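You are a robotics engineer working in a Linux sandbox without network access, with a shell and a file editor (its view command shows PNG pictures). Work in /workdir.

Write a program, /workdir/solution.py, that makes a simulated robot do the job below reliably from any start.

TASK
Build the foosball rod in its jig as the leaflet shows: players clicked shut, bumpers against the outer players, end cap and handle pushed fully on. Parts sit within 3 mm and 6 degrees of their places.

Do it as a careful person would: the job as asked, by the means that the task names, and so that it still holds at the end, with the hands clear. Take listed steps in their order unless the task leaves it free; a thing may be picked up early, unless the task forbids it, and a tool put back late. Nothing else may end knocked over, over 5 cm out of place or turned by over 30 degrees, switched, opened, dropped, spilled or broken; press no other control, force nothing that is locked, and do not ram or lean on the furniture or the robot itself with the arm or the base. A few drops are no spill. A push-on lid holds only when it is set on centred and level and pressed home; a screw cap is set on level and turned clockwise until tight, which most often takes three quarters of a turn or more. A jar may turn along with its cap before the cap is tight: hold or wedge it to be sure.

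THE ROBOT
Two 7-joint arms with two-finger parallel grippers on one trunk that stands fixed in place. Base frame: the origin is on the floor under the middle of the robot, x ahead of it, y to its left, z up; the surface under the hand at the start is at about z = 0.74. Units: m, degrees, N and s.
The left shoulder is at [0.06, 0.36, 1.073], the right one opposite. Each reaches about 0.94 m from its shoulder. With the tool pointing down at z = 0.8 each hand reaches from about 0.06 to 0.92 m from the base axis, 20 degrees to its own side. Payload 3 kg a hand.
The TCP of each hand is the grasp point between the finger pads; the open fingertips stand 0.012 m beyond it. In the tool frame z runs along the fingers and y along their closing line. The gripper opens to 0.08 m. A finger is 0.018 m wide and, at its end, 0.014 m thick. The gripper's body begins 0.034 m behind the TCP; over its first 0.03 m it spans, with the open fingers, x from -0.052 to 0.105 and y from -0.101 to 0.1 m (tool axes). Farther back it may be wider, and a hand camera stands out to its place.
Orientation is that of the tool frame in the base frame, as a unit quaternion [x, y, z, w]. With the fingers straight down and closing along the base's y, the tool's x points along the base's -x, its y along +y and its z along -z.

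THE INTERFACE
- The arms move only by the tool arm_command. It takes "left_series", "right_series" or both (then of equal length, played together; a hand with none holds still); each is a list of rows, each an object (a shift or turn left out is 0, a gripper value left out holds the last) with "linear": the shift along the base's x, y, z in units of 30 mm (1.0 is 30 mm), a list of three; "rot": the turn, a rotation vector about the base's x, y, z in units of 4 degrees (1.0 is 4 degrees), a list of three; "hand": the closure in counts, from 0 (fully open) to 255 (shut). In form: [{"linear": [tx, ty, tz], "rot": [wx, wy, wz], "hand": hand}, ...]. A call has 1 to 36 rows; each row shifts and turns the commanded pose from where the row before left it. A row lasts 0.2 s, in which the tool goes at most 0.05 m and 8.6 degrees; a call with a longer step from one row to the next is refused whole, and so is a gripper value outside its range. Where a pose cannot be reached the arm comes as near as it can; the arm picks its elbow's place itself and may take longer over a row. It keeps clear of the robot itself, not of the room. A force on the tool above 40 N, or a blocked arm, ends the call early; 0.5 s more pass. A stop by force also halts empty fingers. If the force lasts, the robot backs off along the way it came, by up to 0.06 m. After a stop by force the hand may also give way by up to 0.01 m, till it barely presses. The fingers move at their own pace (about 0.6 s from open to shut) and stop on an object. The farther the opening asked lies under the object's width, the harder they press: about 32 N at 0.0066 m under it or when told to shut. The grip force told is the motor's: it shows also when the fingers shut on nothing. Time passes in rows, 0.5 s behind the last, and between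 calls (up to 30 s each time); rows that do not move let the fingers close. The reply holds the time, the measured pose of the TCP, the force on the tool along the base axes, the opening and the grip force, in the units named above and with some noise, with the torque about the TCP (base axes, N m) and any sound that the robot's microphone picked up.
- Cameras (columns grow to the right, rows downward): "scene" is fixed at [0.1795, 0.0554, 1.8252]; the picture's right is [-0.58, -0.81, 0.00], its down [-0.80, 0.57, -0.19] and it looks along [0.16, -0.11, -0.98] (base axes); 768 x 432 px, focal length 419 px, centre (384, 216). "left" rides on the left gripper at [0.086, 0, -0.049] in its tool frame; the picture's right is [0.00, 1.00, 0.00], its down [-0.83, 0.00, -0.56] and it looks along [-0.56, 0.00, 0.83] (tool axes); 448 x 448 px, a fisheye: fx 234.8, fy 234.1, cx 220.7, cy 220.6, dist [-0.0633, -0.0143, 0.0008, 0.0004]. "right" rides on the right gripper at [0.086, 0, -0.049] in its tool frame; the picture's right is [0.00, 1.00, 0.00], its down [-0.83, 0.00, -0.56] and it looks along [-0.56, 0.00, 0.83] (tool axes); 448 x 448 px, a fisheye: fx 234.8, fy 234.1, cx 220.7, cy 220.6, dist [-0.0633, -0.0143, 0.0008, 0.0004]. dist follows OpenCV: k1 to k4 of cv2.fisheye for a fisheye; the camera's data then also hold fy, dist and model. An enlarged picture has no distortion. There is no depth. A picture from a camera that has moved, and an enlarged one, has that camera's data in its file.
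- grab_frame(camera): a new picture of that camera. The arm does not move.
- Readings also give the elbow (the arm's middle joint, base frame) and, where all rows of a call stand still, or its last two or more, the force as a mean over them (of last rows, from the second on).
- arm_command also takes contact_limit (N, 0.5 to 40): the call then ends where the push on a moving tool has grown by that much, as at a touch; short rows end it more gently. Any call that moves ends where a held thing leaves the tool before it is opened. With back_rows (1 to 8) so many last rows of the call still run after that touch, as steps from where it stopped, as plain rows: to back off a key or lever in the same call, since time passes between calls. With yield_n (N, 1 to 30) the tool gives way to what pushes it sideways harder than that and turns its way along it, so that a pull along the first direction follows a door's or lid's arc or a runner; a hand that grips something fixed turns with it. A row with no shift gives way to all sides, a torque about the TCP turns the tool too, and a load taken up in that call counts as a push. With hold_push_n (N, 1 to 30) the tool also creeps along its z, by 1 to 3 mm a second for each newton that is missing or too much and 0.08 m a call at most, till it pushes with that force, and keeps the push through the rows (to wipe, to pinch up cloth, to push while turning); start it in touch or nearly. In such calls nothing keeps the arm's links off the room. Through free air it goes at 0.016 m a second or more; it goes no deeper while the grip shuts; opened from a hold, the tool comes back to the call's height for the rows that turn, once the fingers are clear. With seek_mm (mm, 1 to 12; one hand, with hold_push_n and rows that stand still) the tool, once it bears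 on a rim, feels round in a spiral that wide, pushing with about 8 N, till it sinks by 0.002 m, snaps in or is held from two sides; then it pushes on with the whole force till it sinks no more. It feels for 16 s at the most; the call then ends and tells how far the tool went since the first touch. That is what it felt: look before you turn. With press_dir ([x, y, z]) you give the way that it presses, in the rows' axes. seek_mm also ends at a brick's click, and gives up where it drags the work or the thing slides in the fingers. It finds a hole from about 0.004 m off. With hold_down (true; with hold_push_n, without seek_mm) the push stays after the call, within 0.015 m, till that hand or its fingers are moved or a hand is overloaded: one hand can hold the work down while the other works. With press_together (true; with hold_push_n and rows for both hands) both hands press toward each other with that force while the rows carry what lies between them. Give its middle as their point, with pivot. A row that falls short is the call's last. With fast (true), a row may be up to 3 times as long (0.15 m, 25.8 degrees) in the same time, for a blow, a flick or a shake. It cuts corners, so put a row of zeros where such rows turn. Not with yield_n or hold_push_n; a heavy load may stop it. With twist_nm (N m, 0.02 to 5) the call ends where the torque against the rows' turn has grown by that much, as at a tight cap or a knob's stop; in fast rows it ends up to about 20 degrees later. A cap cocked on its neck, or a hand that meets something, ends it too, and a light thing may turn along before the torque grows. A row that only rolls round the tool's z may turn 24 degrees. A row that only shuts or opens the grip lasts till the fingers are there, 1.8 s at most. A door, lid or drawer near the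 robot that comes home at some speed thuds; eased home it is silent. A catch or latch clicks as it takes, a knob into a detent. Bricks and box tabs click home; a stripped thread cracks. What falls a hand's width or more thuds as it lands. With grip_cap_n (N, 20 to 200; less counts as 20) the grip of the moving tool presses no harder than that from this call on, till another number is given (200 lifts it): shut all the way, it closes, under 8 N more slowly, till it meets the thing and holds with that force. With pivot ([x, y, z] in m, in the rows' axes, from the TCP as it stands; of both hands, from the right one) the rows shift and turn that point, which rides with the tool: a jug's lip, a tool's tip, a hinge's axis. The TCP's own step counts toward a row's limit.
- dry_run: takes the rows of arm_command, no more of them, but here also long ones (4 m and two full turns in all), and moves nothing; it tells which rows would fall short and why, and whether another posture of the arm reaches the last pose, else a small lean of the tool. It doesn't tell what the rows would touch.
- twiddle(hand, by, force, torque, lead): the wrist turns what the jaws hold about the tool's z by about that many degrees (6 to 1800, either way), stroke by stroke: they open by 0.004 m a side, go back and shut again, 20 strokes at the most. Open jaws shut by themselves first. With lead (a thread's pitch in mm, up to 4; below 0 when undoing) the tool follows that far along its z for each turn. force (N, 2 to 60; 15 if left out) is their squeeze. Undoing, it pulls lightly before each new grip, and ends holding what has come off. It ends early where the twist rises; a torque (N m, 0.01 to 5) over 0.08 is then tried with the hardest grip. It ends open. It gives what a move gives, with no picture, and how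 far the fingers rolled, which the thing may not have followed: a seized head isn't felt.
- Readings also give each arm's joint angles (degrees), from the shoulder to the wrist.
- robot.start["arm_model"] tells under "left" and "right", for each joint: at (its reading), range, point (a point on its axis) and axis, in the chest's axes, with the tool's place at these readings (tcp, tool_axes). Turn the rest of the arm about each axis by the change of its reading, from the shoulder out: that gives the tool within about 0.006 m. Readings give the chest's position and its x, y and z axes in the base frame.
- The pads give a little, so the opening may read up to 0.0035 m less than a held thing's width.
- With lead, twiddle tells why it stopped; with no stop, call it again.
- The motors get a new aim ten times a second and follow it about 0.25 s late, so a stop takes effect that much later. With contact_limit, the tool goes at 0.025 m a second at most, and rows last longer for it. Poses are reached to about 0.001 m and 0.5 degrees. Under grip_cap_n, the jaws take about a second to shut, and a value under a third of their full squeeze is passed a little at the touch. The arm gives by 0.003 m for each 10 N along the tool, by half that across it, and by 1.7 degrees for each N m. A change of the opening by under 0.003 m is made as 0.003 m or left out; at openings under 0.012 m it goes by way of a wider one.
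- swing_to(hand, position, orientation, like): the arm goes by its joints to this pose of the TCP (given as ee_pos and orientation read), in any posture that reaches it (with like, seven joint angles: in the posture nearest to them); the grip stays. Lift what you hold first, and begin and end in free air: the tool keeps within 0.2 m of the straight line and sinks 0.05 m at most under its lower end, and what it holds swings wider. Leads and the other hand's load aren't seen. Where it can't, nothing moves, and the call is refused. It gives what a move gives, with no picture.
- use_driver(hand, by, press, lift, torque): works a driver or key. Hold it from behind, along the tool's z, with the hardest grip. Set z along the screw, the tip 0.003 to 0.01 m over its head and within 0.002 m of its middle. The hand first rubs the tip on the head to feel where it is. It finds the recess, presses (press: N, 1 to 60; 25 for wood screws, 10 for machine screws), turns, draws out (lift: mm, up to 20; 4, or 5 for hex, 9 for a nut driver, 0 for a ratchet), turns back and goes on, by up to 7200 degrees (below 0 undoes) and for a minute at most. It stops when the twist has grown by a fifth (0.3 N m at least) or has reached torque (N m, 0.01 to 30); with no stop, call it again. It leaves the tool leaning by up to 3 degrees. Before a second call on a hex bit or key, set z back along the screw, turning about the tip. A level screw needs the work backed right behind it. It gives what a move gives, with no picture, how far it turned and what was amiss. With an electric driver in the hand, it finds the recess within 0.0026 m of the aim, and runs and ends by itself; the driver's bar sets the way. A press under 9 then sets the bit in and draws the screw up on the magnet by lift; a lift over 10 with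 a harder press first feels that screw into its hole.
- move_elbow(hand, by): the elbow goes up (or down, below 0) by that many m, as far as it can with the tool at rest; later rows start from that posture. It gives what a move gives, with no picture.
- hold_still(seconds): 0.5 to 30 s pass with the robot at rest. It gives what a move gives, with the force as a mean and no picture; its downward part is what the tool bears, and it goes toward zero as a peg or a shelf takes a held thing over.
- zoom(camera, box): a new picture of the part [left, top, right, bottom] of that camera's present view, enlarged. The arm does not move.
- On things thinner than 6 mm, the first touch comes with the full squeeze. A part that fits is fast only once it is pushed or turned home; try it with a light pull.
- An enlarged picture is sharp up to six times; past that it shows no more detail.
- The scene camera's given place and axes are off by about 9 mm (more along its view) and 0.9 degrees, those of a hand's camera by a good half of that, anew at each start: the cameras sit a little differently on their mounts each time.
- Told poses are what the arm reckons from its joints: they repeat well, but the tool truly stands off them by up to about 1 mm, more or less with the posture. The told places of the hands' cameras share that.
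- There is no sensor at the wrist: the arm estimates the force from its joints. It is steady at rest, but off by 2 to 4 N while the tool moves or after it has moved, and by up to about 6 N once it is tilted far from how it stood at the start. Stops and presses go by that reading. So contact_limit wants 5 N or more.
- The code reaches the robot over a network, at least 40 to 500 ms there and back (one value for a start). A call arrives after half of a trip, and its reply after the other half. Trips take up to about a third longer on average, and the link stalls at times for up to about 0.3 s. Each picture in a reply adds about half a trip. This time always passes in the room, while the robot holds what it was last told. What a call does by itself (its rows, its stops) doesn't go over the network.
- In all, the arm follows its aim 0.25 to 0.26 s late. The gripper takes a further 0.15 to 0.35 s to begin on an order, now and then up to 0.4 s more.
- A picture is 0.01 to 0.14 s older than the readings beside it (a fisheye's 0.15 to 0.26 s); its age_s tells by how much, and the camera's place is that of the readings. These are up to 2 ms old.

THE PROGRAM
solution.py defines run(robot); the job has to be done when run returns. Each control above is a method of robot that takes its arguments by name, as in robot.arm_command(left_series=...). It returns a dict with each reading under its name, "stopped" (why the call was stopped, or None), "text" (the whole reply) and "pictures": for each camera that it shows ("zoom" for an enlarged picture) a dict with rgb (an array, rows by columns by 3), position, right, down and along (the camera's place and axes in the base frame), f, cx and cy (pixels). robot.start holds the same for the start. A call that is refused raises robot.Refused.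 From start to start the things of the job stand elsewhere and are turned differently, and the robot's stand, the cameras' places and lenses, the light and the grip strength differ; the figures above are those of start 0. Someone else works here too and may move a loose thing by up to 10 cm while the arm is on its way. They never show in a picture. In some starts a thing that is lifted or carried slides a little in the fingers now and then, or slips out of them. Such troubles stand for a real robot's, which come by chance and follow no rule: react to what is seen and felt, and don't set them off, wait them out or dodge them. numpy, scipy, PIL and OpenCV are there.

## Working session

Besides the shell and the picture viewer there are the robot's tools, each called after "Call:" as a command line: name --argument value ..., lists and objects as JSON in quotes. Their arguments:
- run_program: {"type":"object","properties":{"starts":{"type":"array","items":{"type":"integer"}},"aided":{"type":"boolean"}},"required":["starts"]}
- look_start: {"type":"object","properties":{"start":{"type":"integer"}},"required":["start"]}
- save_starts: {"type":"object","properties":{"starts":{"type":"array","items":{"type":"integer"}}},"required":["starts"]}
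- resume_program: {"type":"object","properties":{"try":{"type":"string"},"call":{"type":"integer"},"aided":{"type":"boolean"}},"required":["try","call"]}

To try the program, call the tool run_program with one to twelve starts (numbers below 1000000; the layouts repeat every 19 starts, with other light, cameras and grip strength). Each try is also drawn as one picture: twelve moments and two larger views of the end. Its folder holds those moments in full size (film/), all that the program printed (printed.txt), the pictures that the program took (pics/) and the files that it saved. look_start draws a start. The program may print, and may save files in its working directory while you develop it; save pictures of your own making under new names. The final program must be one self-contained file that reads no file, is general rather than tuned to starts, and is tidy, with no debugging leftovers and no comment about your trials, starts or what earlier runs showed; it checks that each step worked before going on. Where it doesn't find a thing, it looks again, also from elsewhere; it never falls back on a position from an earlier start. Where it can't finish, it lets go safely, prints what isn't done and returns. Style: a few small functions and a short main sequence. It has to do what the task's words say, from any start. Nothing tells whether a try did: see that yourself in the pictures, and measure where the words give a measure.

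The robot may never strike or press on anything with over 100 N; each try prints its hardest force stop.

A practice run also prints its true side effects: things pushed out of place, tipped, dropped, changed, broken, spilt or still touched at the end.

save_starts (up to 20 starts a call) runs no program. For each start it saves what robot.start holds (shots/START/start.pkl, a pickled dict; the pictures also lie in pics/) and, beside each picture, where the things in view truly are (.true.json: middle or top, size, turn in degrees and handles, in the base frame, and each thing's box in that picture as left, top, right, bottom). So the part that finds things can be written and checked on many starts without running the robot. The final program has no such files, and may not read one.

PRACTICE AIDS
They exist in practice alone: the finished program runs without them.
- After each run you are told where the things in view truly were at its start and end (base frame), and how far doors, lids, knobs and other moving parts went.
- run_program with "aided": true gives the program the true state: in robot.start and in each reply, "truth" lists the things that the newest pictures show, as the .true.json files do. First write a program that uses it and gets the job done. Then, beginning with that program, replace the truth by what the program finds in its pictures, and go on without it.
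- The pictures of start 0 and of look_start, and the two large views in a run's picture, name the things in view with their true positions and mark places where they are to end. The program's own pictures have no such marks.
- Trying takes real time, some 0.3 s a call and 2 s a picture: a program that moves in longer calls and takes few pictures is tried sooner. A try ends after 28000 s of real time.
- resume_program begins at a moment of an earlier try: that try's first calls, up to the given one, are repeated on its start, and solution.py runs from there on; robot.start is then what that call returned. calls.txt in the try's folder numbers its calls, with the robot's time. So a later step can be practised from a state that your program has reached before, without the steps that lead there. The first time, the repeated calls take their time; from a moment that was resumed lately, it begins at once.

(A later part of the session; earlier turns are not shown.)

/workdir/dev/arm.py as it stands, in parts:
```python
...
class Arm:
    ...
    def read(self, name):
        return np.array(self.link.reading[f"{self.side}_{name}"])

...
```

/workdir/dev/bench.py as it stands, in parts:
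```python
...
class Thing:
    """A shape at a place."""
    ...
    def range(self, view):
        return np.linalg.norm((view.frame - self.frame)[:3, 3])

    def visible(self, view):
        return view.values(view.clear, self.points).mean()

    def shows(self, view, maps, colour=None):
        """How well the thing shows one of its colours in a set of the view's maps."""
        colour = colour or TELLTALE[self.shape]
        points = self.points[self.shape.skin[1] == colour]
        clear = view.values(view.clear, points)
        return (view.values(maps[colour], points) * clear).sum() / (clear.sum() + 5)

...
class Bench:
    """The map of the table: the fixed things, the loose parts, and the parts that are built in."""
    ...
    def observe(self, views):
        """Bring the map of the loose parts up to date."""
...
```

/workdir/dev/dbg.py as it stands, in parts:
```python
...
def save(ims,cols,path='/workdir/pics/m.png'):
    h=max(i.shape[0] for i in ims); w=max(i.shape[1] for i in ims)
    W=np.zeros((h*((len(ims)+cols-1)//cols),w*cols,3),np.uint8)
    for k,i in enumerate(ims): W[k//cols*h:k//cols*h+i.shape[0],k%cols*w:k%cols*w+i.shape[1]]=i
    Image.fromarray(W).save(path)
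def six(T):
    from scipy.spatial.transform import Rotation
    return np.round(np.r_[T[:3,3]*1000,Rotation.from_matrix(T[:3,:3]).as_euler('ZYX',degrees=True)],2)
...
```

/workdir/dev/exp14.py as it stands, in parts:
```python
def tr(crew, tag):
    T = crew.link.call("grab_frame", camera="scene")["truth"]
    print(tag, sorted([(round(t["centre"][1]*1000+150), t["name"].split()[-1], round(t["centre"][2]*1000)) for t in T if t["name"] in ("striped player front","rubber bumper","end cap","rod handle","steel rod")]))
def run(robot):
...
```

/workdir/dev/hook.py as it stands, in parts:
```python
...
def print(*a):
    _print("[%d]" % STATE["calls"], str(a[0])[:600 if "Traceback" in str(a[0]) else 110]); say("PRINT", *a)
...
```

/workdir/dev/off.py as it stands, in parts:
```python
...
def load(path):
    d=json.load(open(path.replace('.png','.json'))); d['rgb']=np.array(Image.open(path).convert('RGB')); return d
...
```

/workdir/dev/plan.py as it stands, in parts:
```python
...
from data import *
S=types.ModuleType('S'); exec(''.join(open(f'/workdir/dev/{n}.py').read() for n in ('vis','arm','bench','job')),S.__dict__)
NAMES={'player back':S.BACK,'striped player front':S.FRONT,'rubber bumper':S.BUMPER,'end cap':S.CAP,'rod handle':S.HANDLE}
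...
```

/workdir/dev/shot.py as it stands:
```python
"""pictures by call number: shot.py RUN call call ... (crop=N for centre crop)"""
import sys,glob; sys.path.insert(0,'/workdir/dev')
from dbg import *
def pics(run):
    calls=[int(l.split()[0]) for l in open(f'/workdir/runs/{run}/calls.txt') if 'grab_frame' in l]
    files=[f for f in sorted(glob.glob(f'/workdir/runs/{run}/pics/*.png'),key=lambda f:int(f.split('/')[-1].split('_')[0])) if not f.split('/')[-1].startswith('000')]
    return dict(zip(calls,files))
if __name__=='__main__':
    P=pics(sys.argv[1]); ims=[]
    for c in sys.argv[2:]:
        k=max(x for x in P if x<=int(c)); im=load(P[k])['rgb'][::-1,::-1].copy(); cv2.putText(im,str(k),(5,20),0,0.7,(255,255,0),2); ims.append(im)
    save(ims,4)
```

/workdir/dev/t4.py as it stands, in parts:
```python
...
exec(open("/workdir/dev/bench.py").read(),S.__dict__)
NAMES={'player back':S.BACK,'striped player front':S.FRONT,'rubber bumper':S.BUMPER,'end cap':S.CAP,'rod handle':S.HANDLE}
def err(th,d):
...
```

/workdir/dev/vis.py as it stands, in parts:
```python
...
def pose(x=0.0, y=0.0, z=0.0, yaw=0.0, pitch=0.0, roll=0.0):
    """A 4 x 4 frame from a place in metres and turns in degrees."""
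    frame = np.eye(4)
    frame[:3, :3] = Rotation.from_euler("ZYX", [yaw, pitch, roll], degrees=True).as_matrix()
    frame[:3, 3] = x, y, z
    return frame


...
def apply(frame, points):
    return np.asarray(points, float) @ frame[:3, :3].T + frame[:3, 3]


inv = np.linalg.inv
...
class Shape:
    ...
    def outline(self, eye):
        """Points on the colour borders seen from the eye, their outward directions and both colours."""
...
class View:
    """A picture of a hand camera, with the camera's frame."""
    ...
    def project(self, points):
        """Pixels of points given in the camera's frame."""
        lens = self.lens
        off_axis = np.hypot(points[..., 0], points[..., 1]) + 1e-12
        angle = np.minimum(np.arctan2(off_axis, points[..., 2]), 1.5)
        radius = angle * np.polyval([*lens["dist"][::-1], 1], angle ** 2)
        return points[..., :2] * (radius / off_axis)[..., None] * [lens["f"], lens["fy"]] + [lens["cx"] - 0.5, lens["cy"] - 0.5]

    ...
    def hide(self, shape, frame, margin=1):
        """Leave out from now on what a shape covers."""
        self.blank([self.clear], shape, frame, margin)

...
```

View /workdir/pics/m.png

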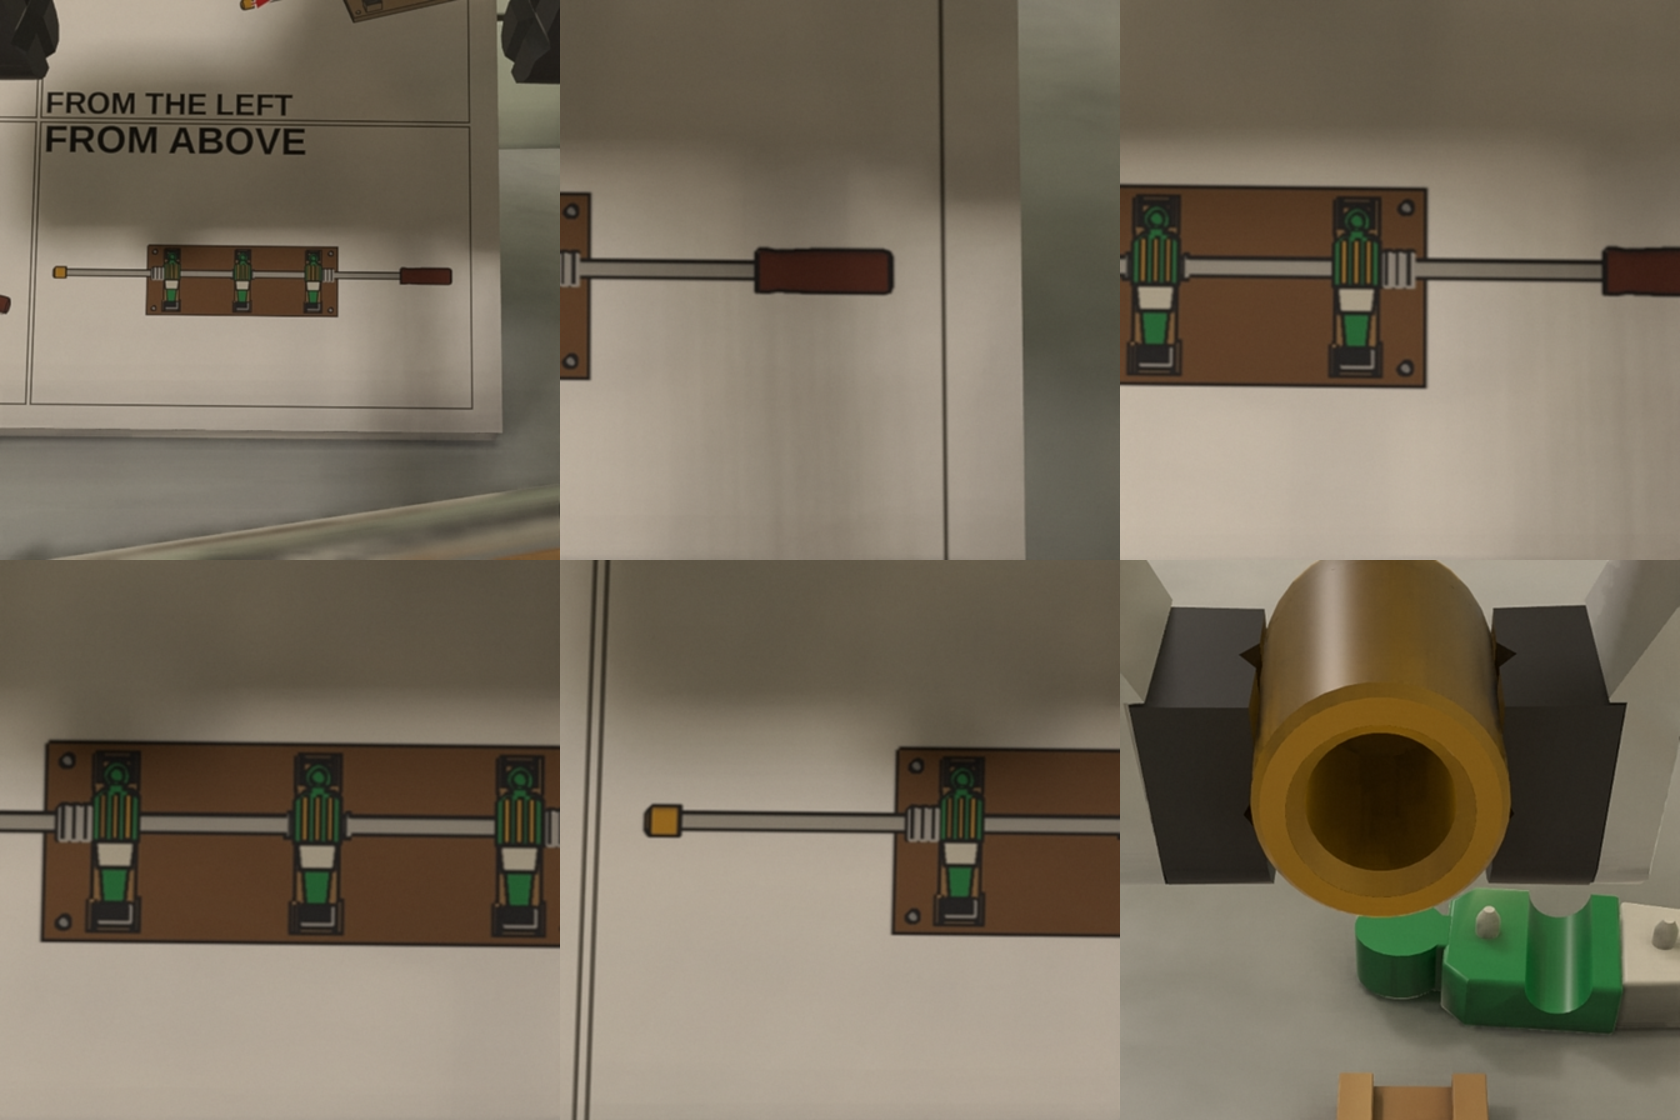

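```bash
cd /workdir && python - <<'E'
import sys; sys.path.insert(0,'dev')
from dbg import *
import glob
for r in ('001','003','004','005'):
    F=sorted(glob.glob(f'runs/{r}_start0/pics/*zoom.png')); print(r,len(F))
F=sorted(glob.glob('runs/003_start0/pics/*zoom.png'))+sorted(glob.glob('runs/004_start0/pics/*zoom.png'))
ims=[np.array(Image.open(f).convert('RGB').resize((224,224)))[::-1,::-1].copy() for f in F[:32]]
for k,i in enumerate(ims): cv2.putText(i,str(k),(3,15),0,0.5,(255,255,0),1)
print(F[:32]); save(ims,8)
E
```

```text
001 13
003 10
004 13
005 0
['runs/003_start0/pics/003_zoom.png', 'runs/003_start0/pics/004_zoom.png', 'runs/003_start0/pics/005_zoom.png', 'runs/003_start0/pics/006_zoom.png', 'runs/003_start0/pics/007_zoom.png', 'runs/003_start0/pics/008_zoom.png', 'runs/003_start0/pics/009_zoom.png', 'runs/003_start0/pics/010_zoom.png', 'runs/003_start0/pics/011_zoom.png', 'runs/003_start0/pics/012_zoom.png', 'runs/004_start0/pics/003_zoom.png', 'runs/004_start0/pics/004_zoom.png', 'runs/004_start0/pics/008_zoom.png', 'runs/004_start0/pics/009_zoom.png', 'runs/004_start0/pics/010_zoom.png', 'runs/004_start0/pics/013_zoom.png', 'runs/004_start0/pics/018_zoom.png', 'runs/004_start0/pics/019_zoom.png', 'runs/004_start0/pics/022_zoom.png', 'runs/004_start0/pics/026_zoom.png', 'runs/004_start0/pics/028_zoom.png', 'runs/004_start0/pics/031_zoom.png', 'runs/004_start0/pics/032_zoom.png']
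```

View /workdir/pics/m.png

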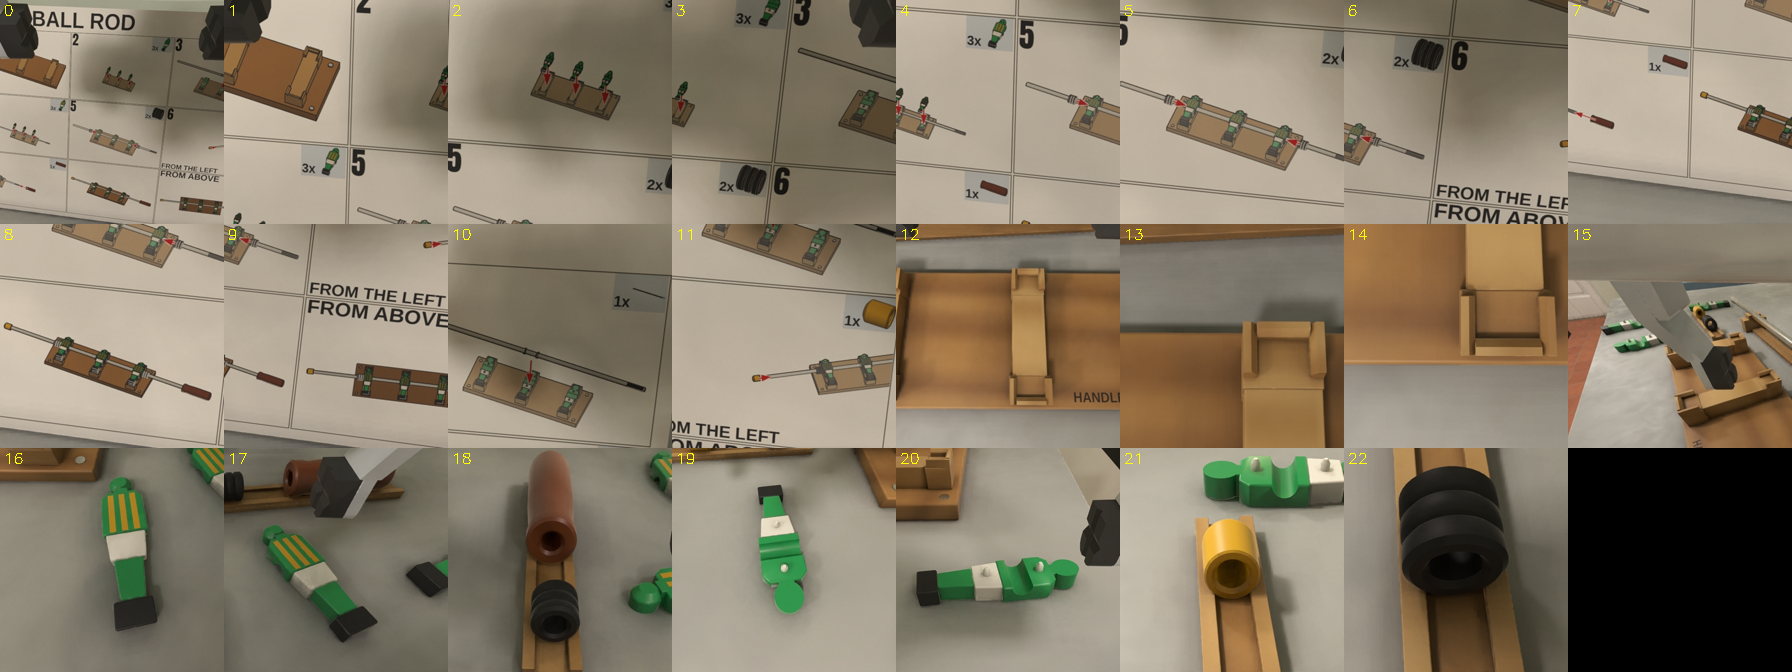

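```bash
cd /workdir
cat > dev/rep.py <<'E'
"""offline replay of looks: rep.py RUN call ... (draws the map before the look, and what observe makes of it)"""
import sys,types,pickle; sys.path.insert(0,'/workdir/dev')
from shot import *
S=types.ModuleType('S'); exec(''.join(open(f'/workdir/dev/{n}.py').read() for n in ('vis','arm','bench','job')),S.__dict__)
SH={s.name:s for s in (S.BACK,S.FRONT,S.BUMPER,S.CAP,S.HANDLE,S.ROD,S.JIG,S.ROD_REST,S.LEAFLET,*S.RESTS)}
TRUE={'player back':S.BACK,'striped player front':S.FRONT,'rubber bumper':S.BUMPER,'end cap':S.CAP,'rod handle':S.HANDLE}
_c={}
def looks(run):
    if run not in _c: _c[run]=({l['call']:l for l in pickle.load(open(f'/workdir/runs/{run}/looks.pkl','rb'))},pics(run))
    return _c[run]
def view(run,call):
    L,P=looks(run); l=L[call]; v=S.View(load(P[call]),l['mount'])
    for turn in (0,180): v.hide(S.FINGER,l['hand']@S.pose(yaw=turn)@S.pose(y=l['width']/2),3)
    return v
def bench(run,call):
    b=looks(run)[0][call]['bench']; B=S.Bench(b['jig']); mk=lambda L:[S.Thing(SH[n],f) for n,f in L]
    B.fixed,B.loose,B.built,B.rod=mk(b['fixed']),mk(b['loose']),mk(b['built']),mk(b['rod'])[0]
    return B
def draw(v,things,sc=1.5,col=(255,0,0),im=None):
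    if im is None: im=cv2.resize((v.rgb*(0.6+0.4*v.clear[...,None])).astype('u1'),None,fx=sc,fy=sc)
    for t in things:
        pl=S.inv(v.frame)@t.frame
        try: p=t.shape.outline(S.inv(pl)[:3,3])[0]
        except Exception: continue
        for u in v.project(S.apply(pl,p)): cv2.circle(im,tuple(np.round((u+.5)*sc-.5).astype(int)),0,col,-1)
    return im
if __name__=='__main__':
    ims=[]
    for a in sys.argv[1:]:
        if '_' in a: run=a; continue
        c=max(k for k in looks(run)[0] if k<=int(a)); v=view(run,c); B=bench(run,c); old=list(B.loose)
        im=draw(v,[S.Thing(t.shape,t.frame) for t in old],col=(255,0,0)); B.observe([v])
        im=draw(v,[t for t in B.loose if t not in old],col=(0,255,255),im=im)[::-1,::-1].copy()
        cv2.putText(im,f'{run} {c}',(5,20),0,0.6,(255,255,0),2); ims.append(im)
        print(run,c,'new',[(t.shape.name,six(S.inv(B.jig)@t.frame)[[0,1,3]]) for t in B.loose if t not in old],'gone',[(t.shape.name,round(t.range(v),2),round(t.visible(v),2),round(t.shows(v,v.maps),2)) for t in old if t not in B.loose])
    save(ims,3)
E
python dev/rep.py 026_start18 47 65 112 123 026_start14 166 026_start5 226
```

```text
026_start18 47 new [('bumper', array([-120.45,  -93.95, -164.27]))] gone []
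026_start18 65 new [('bumper', array([-57.94, 406.89, -25.3 ]))] gone []
026_start18 112 new [('bumper', array([-100.91, -130.31,  167.32]))] gone []
026_start18 123 new [] gone []
026_start14 166 new [('player back', array([-116.6 , -438.51, -163.14]))] gone []
026_start5 226 new [] gone [('player front', np.float64(0.3), np.float32(1.0), np.float32(0.08))]
```

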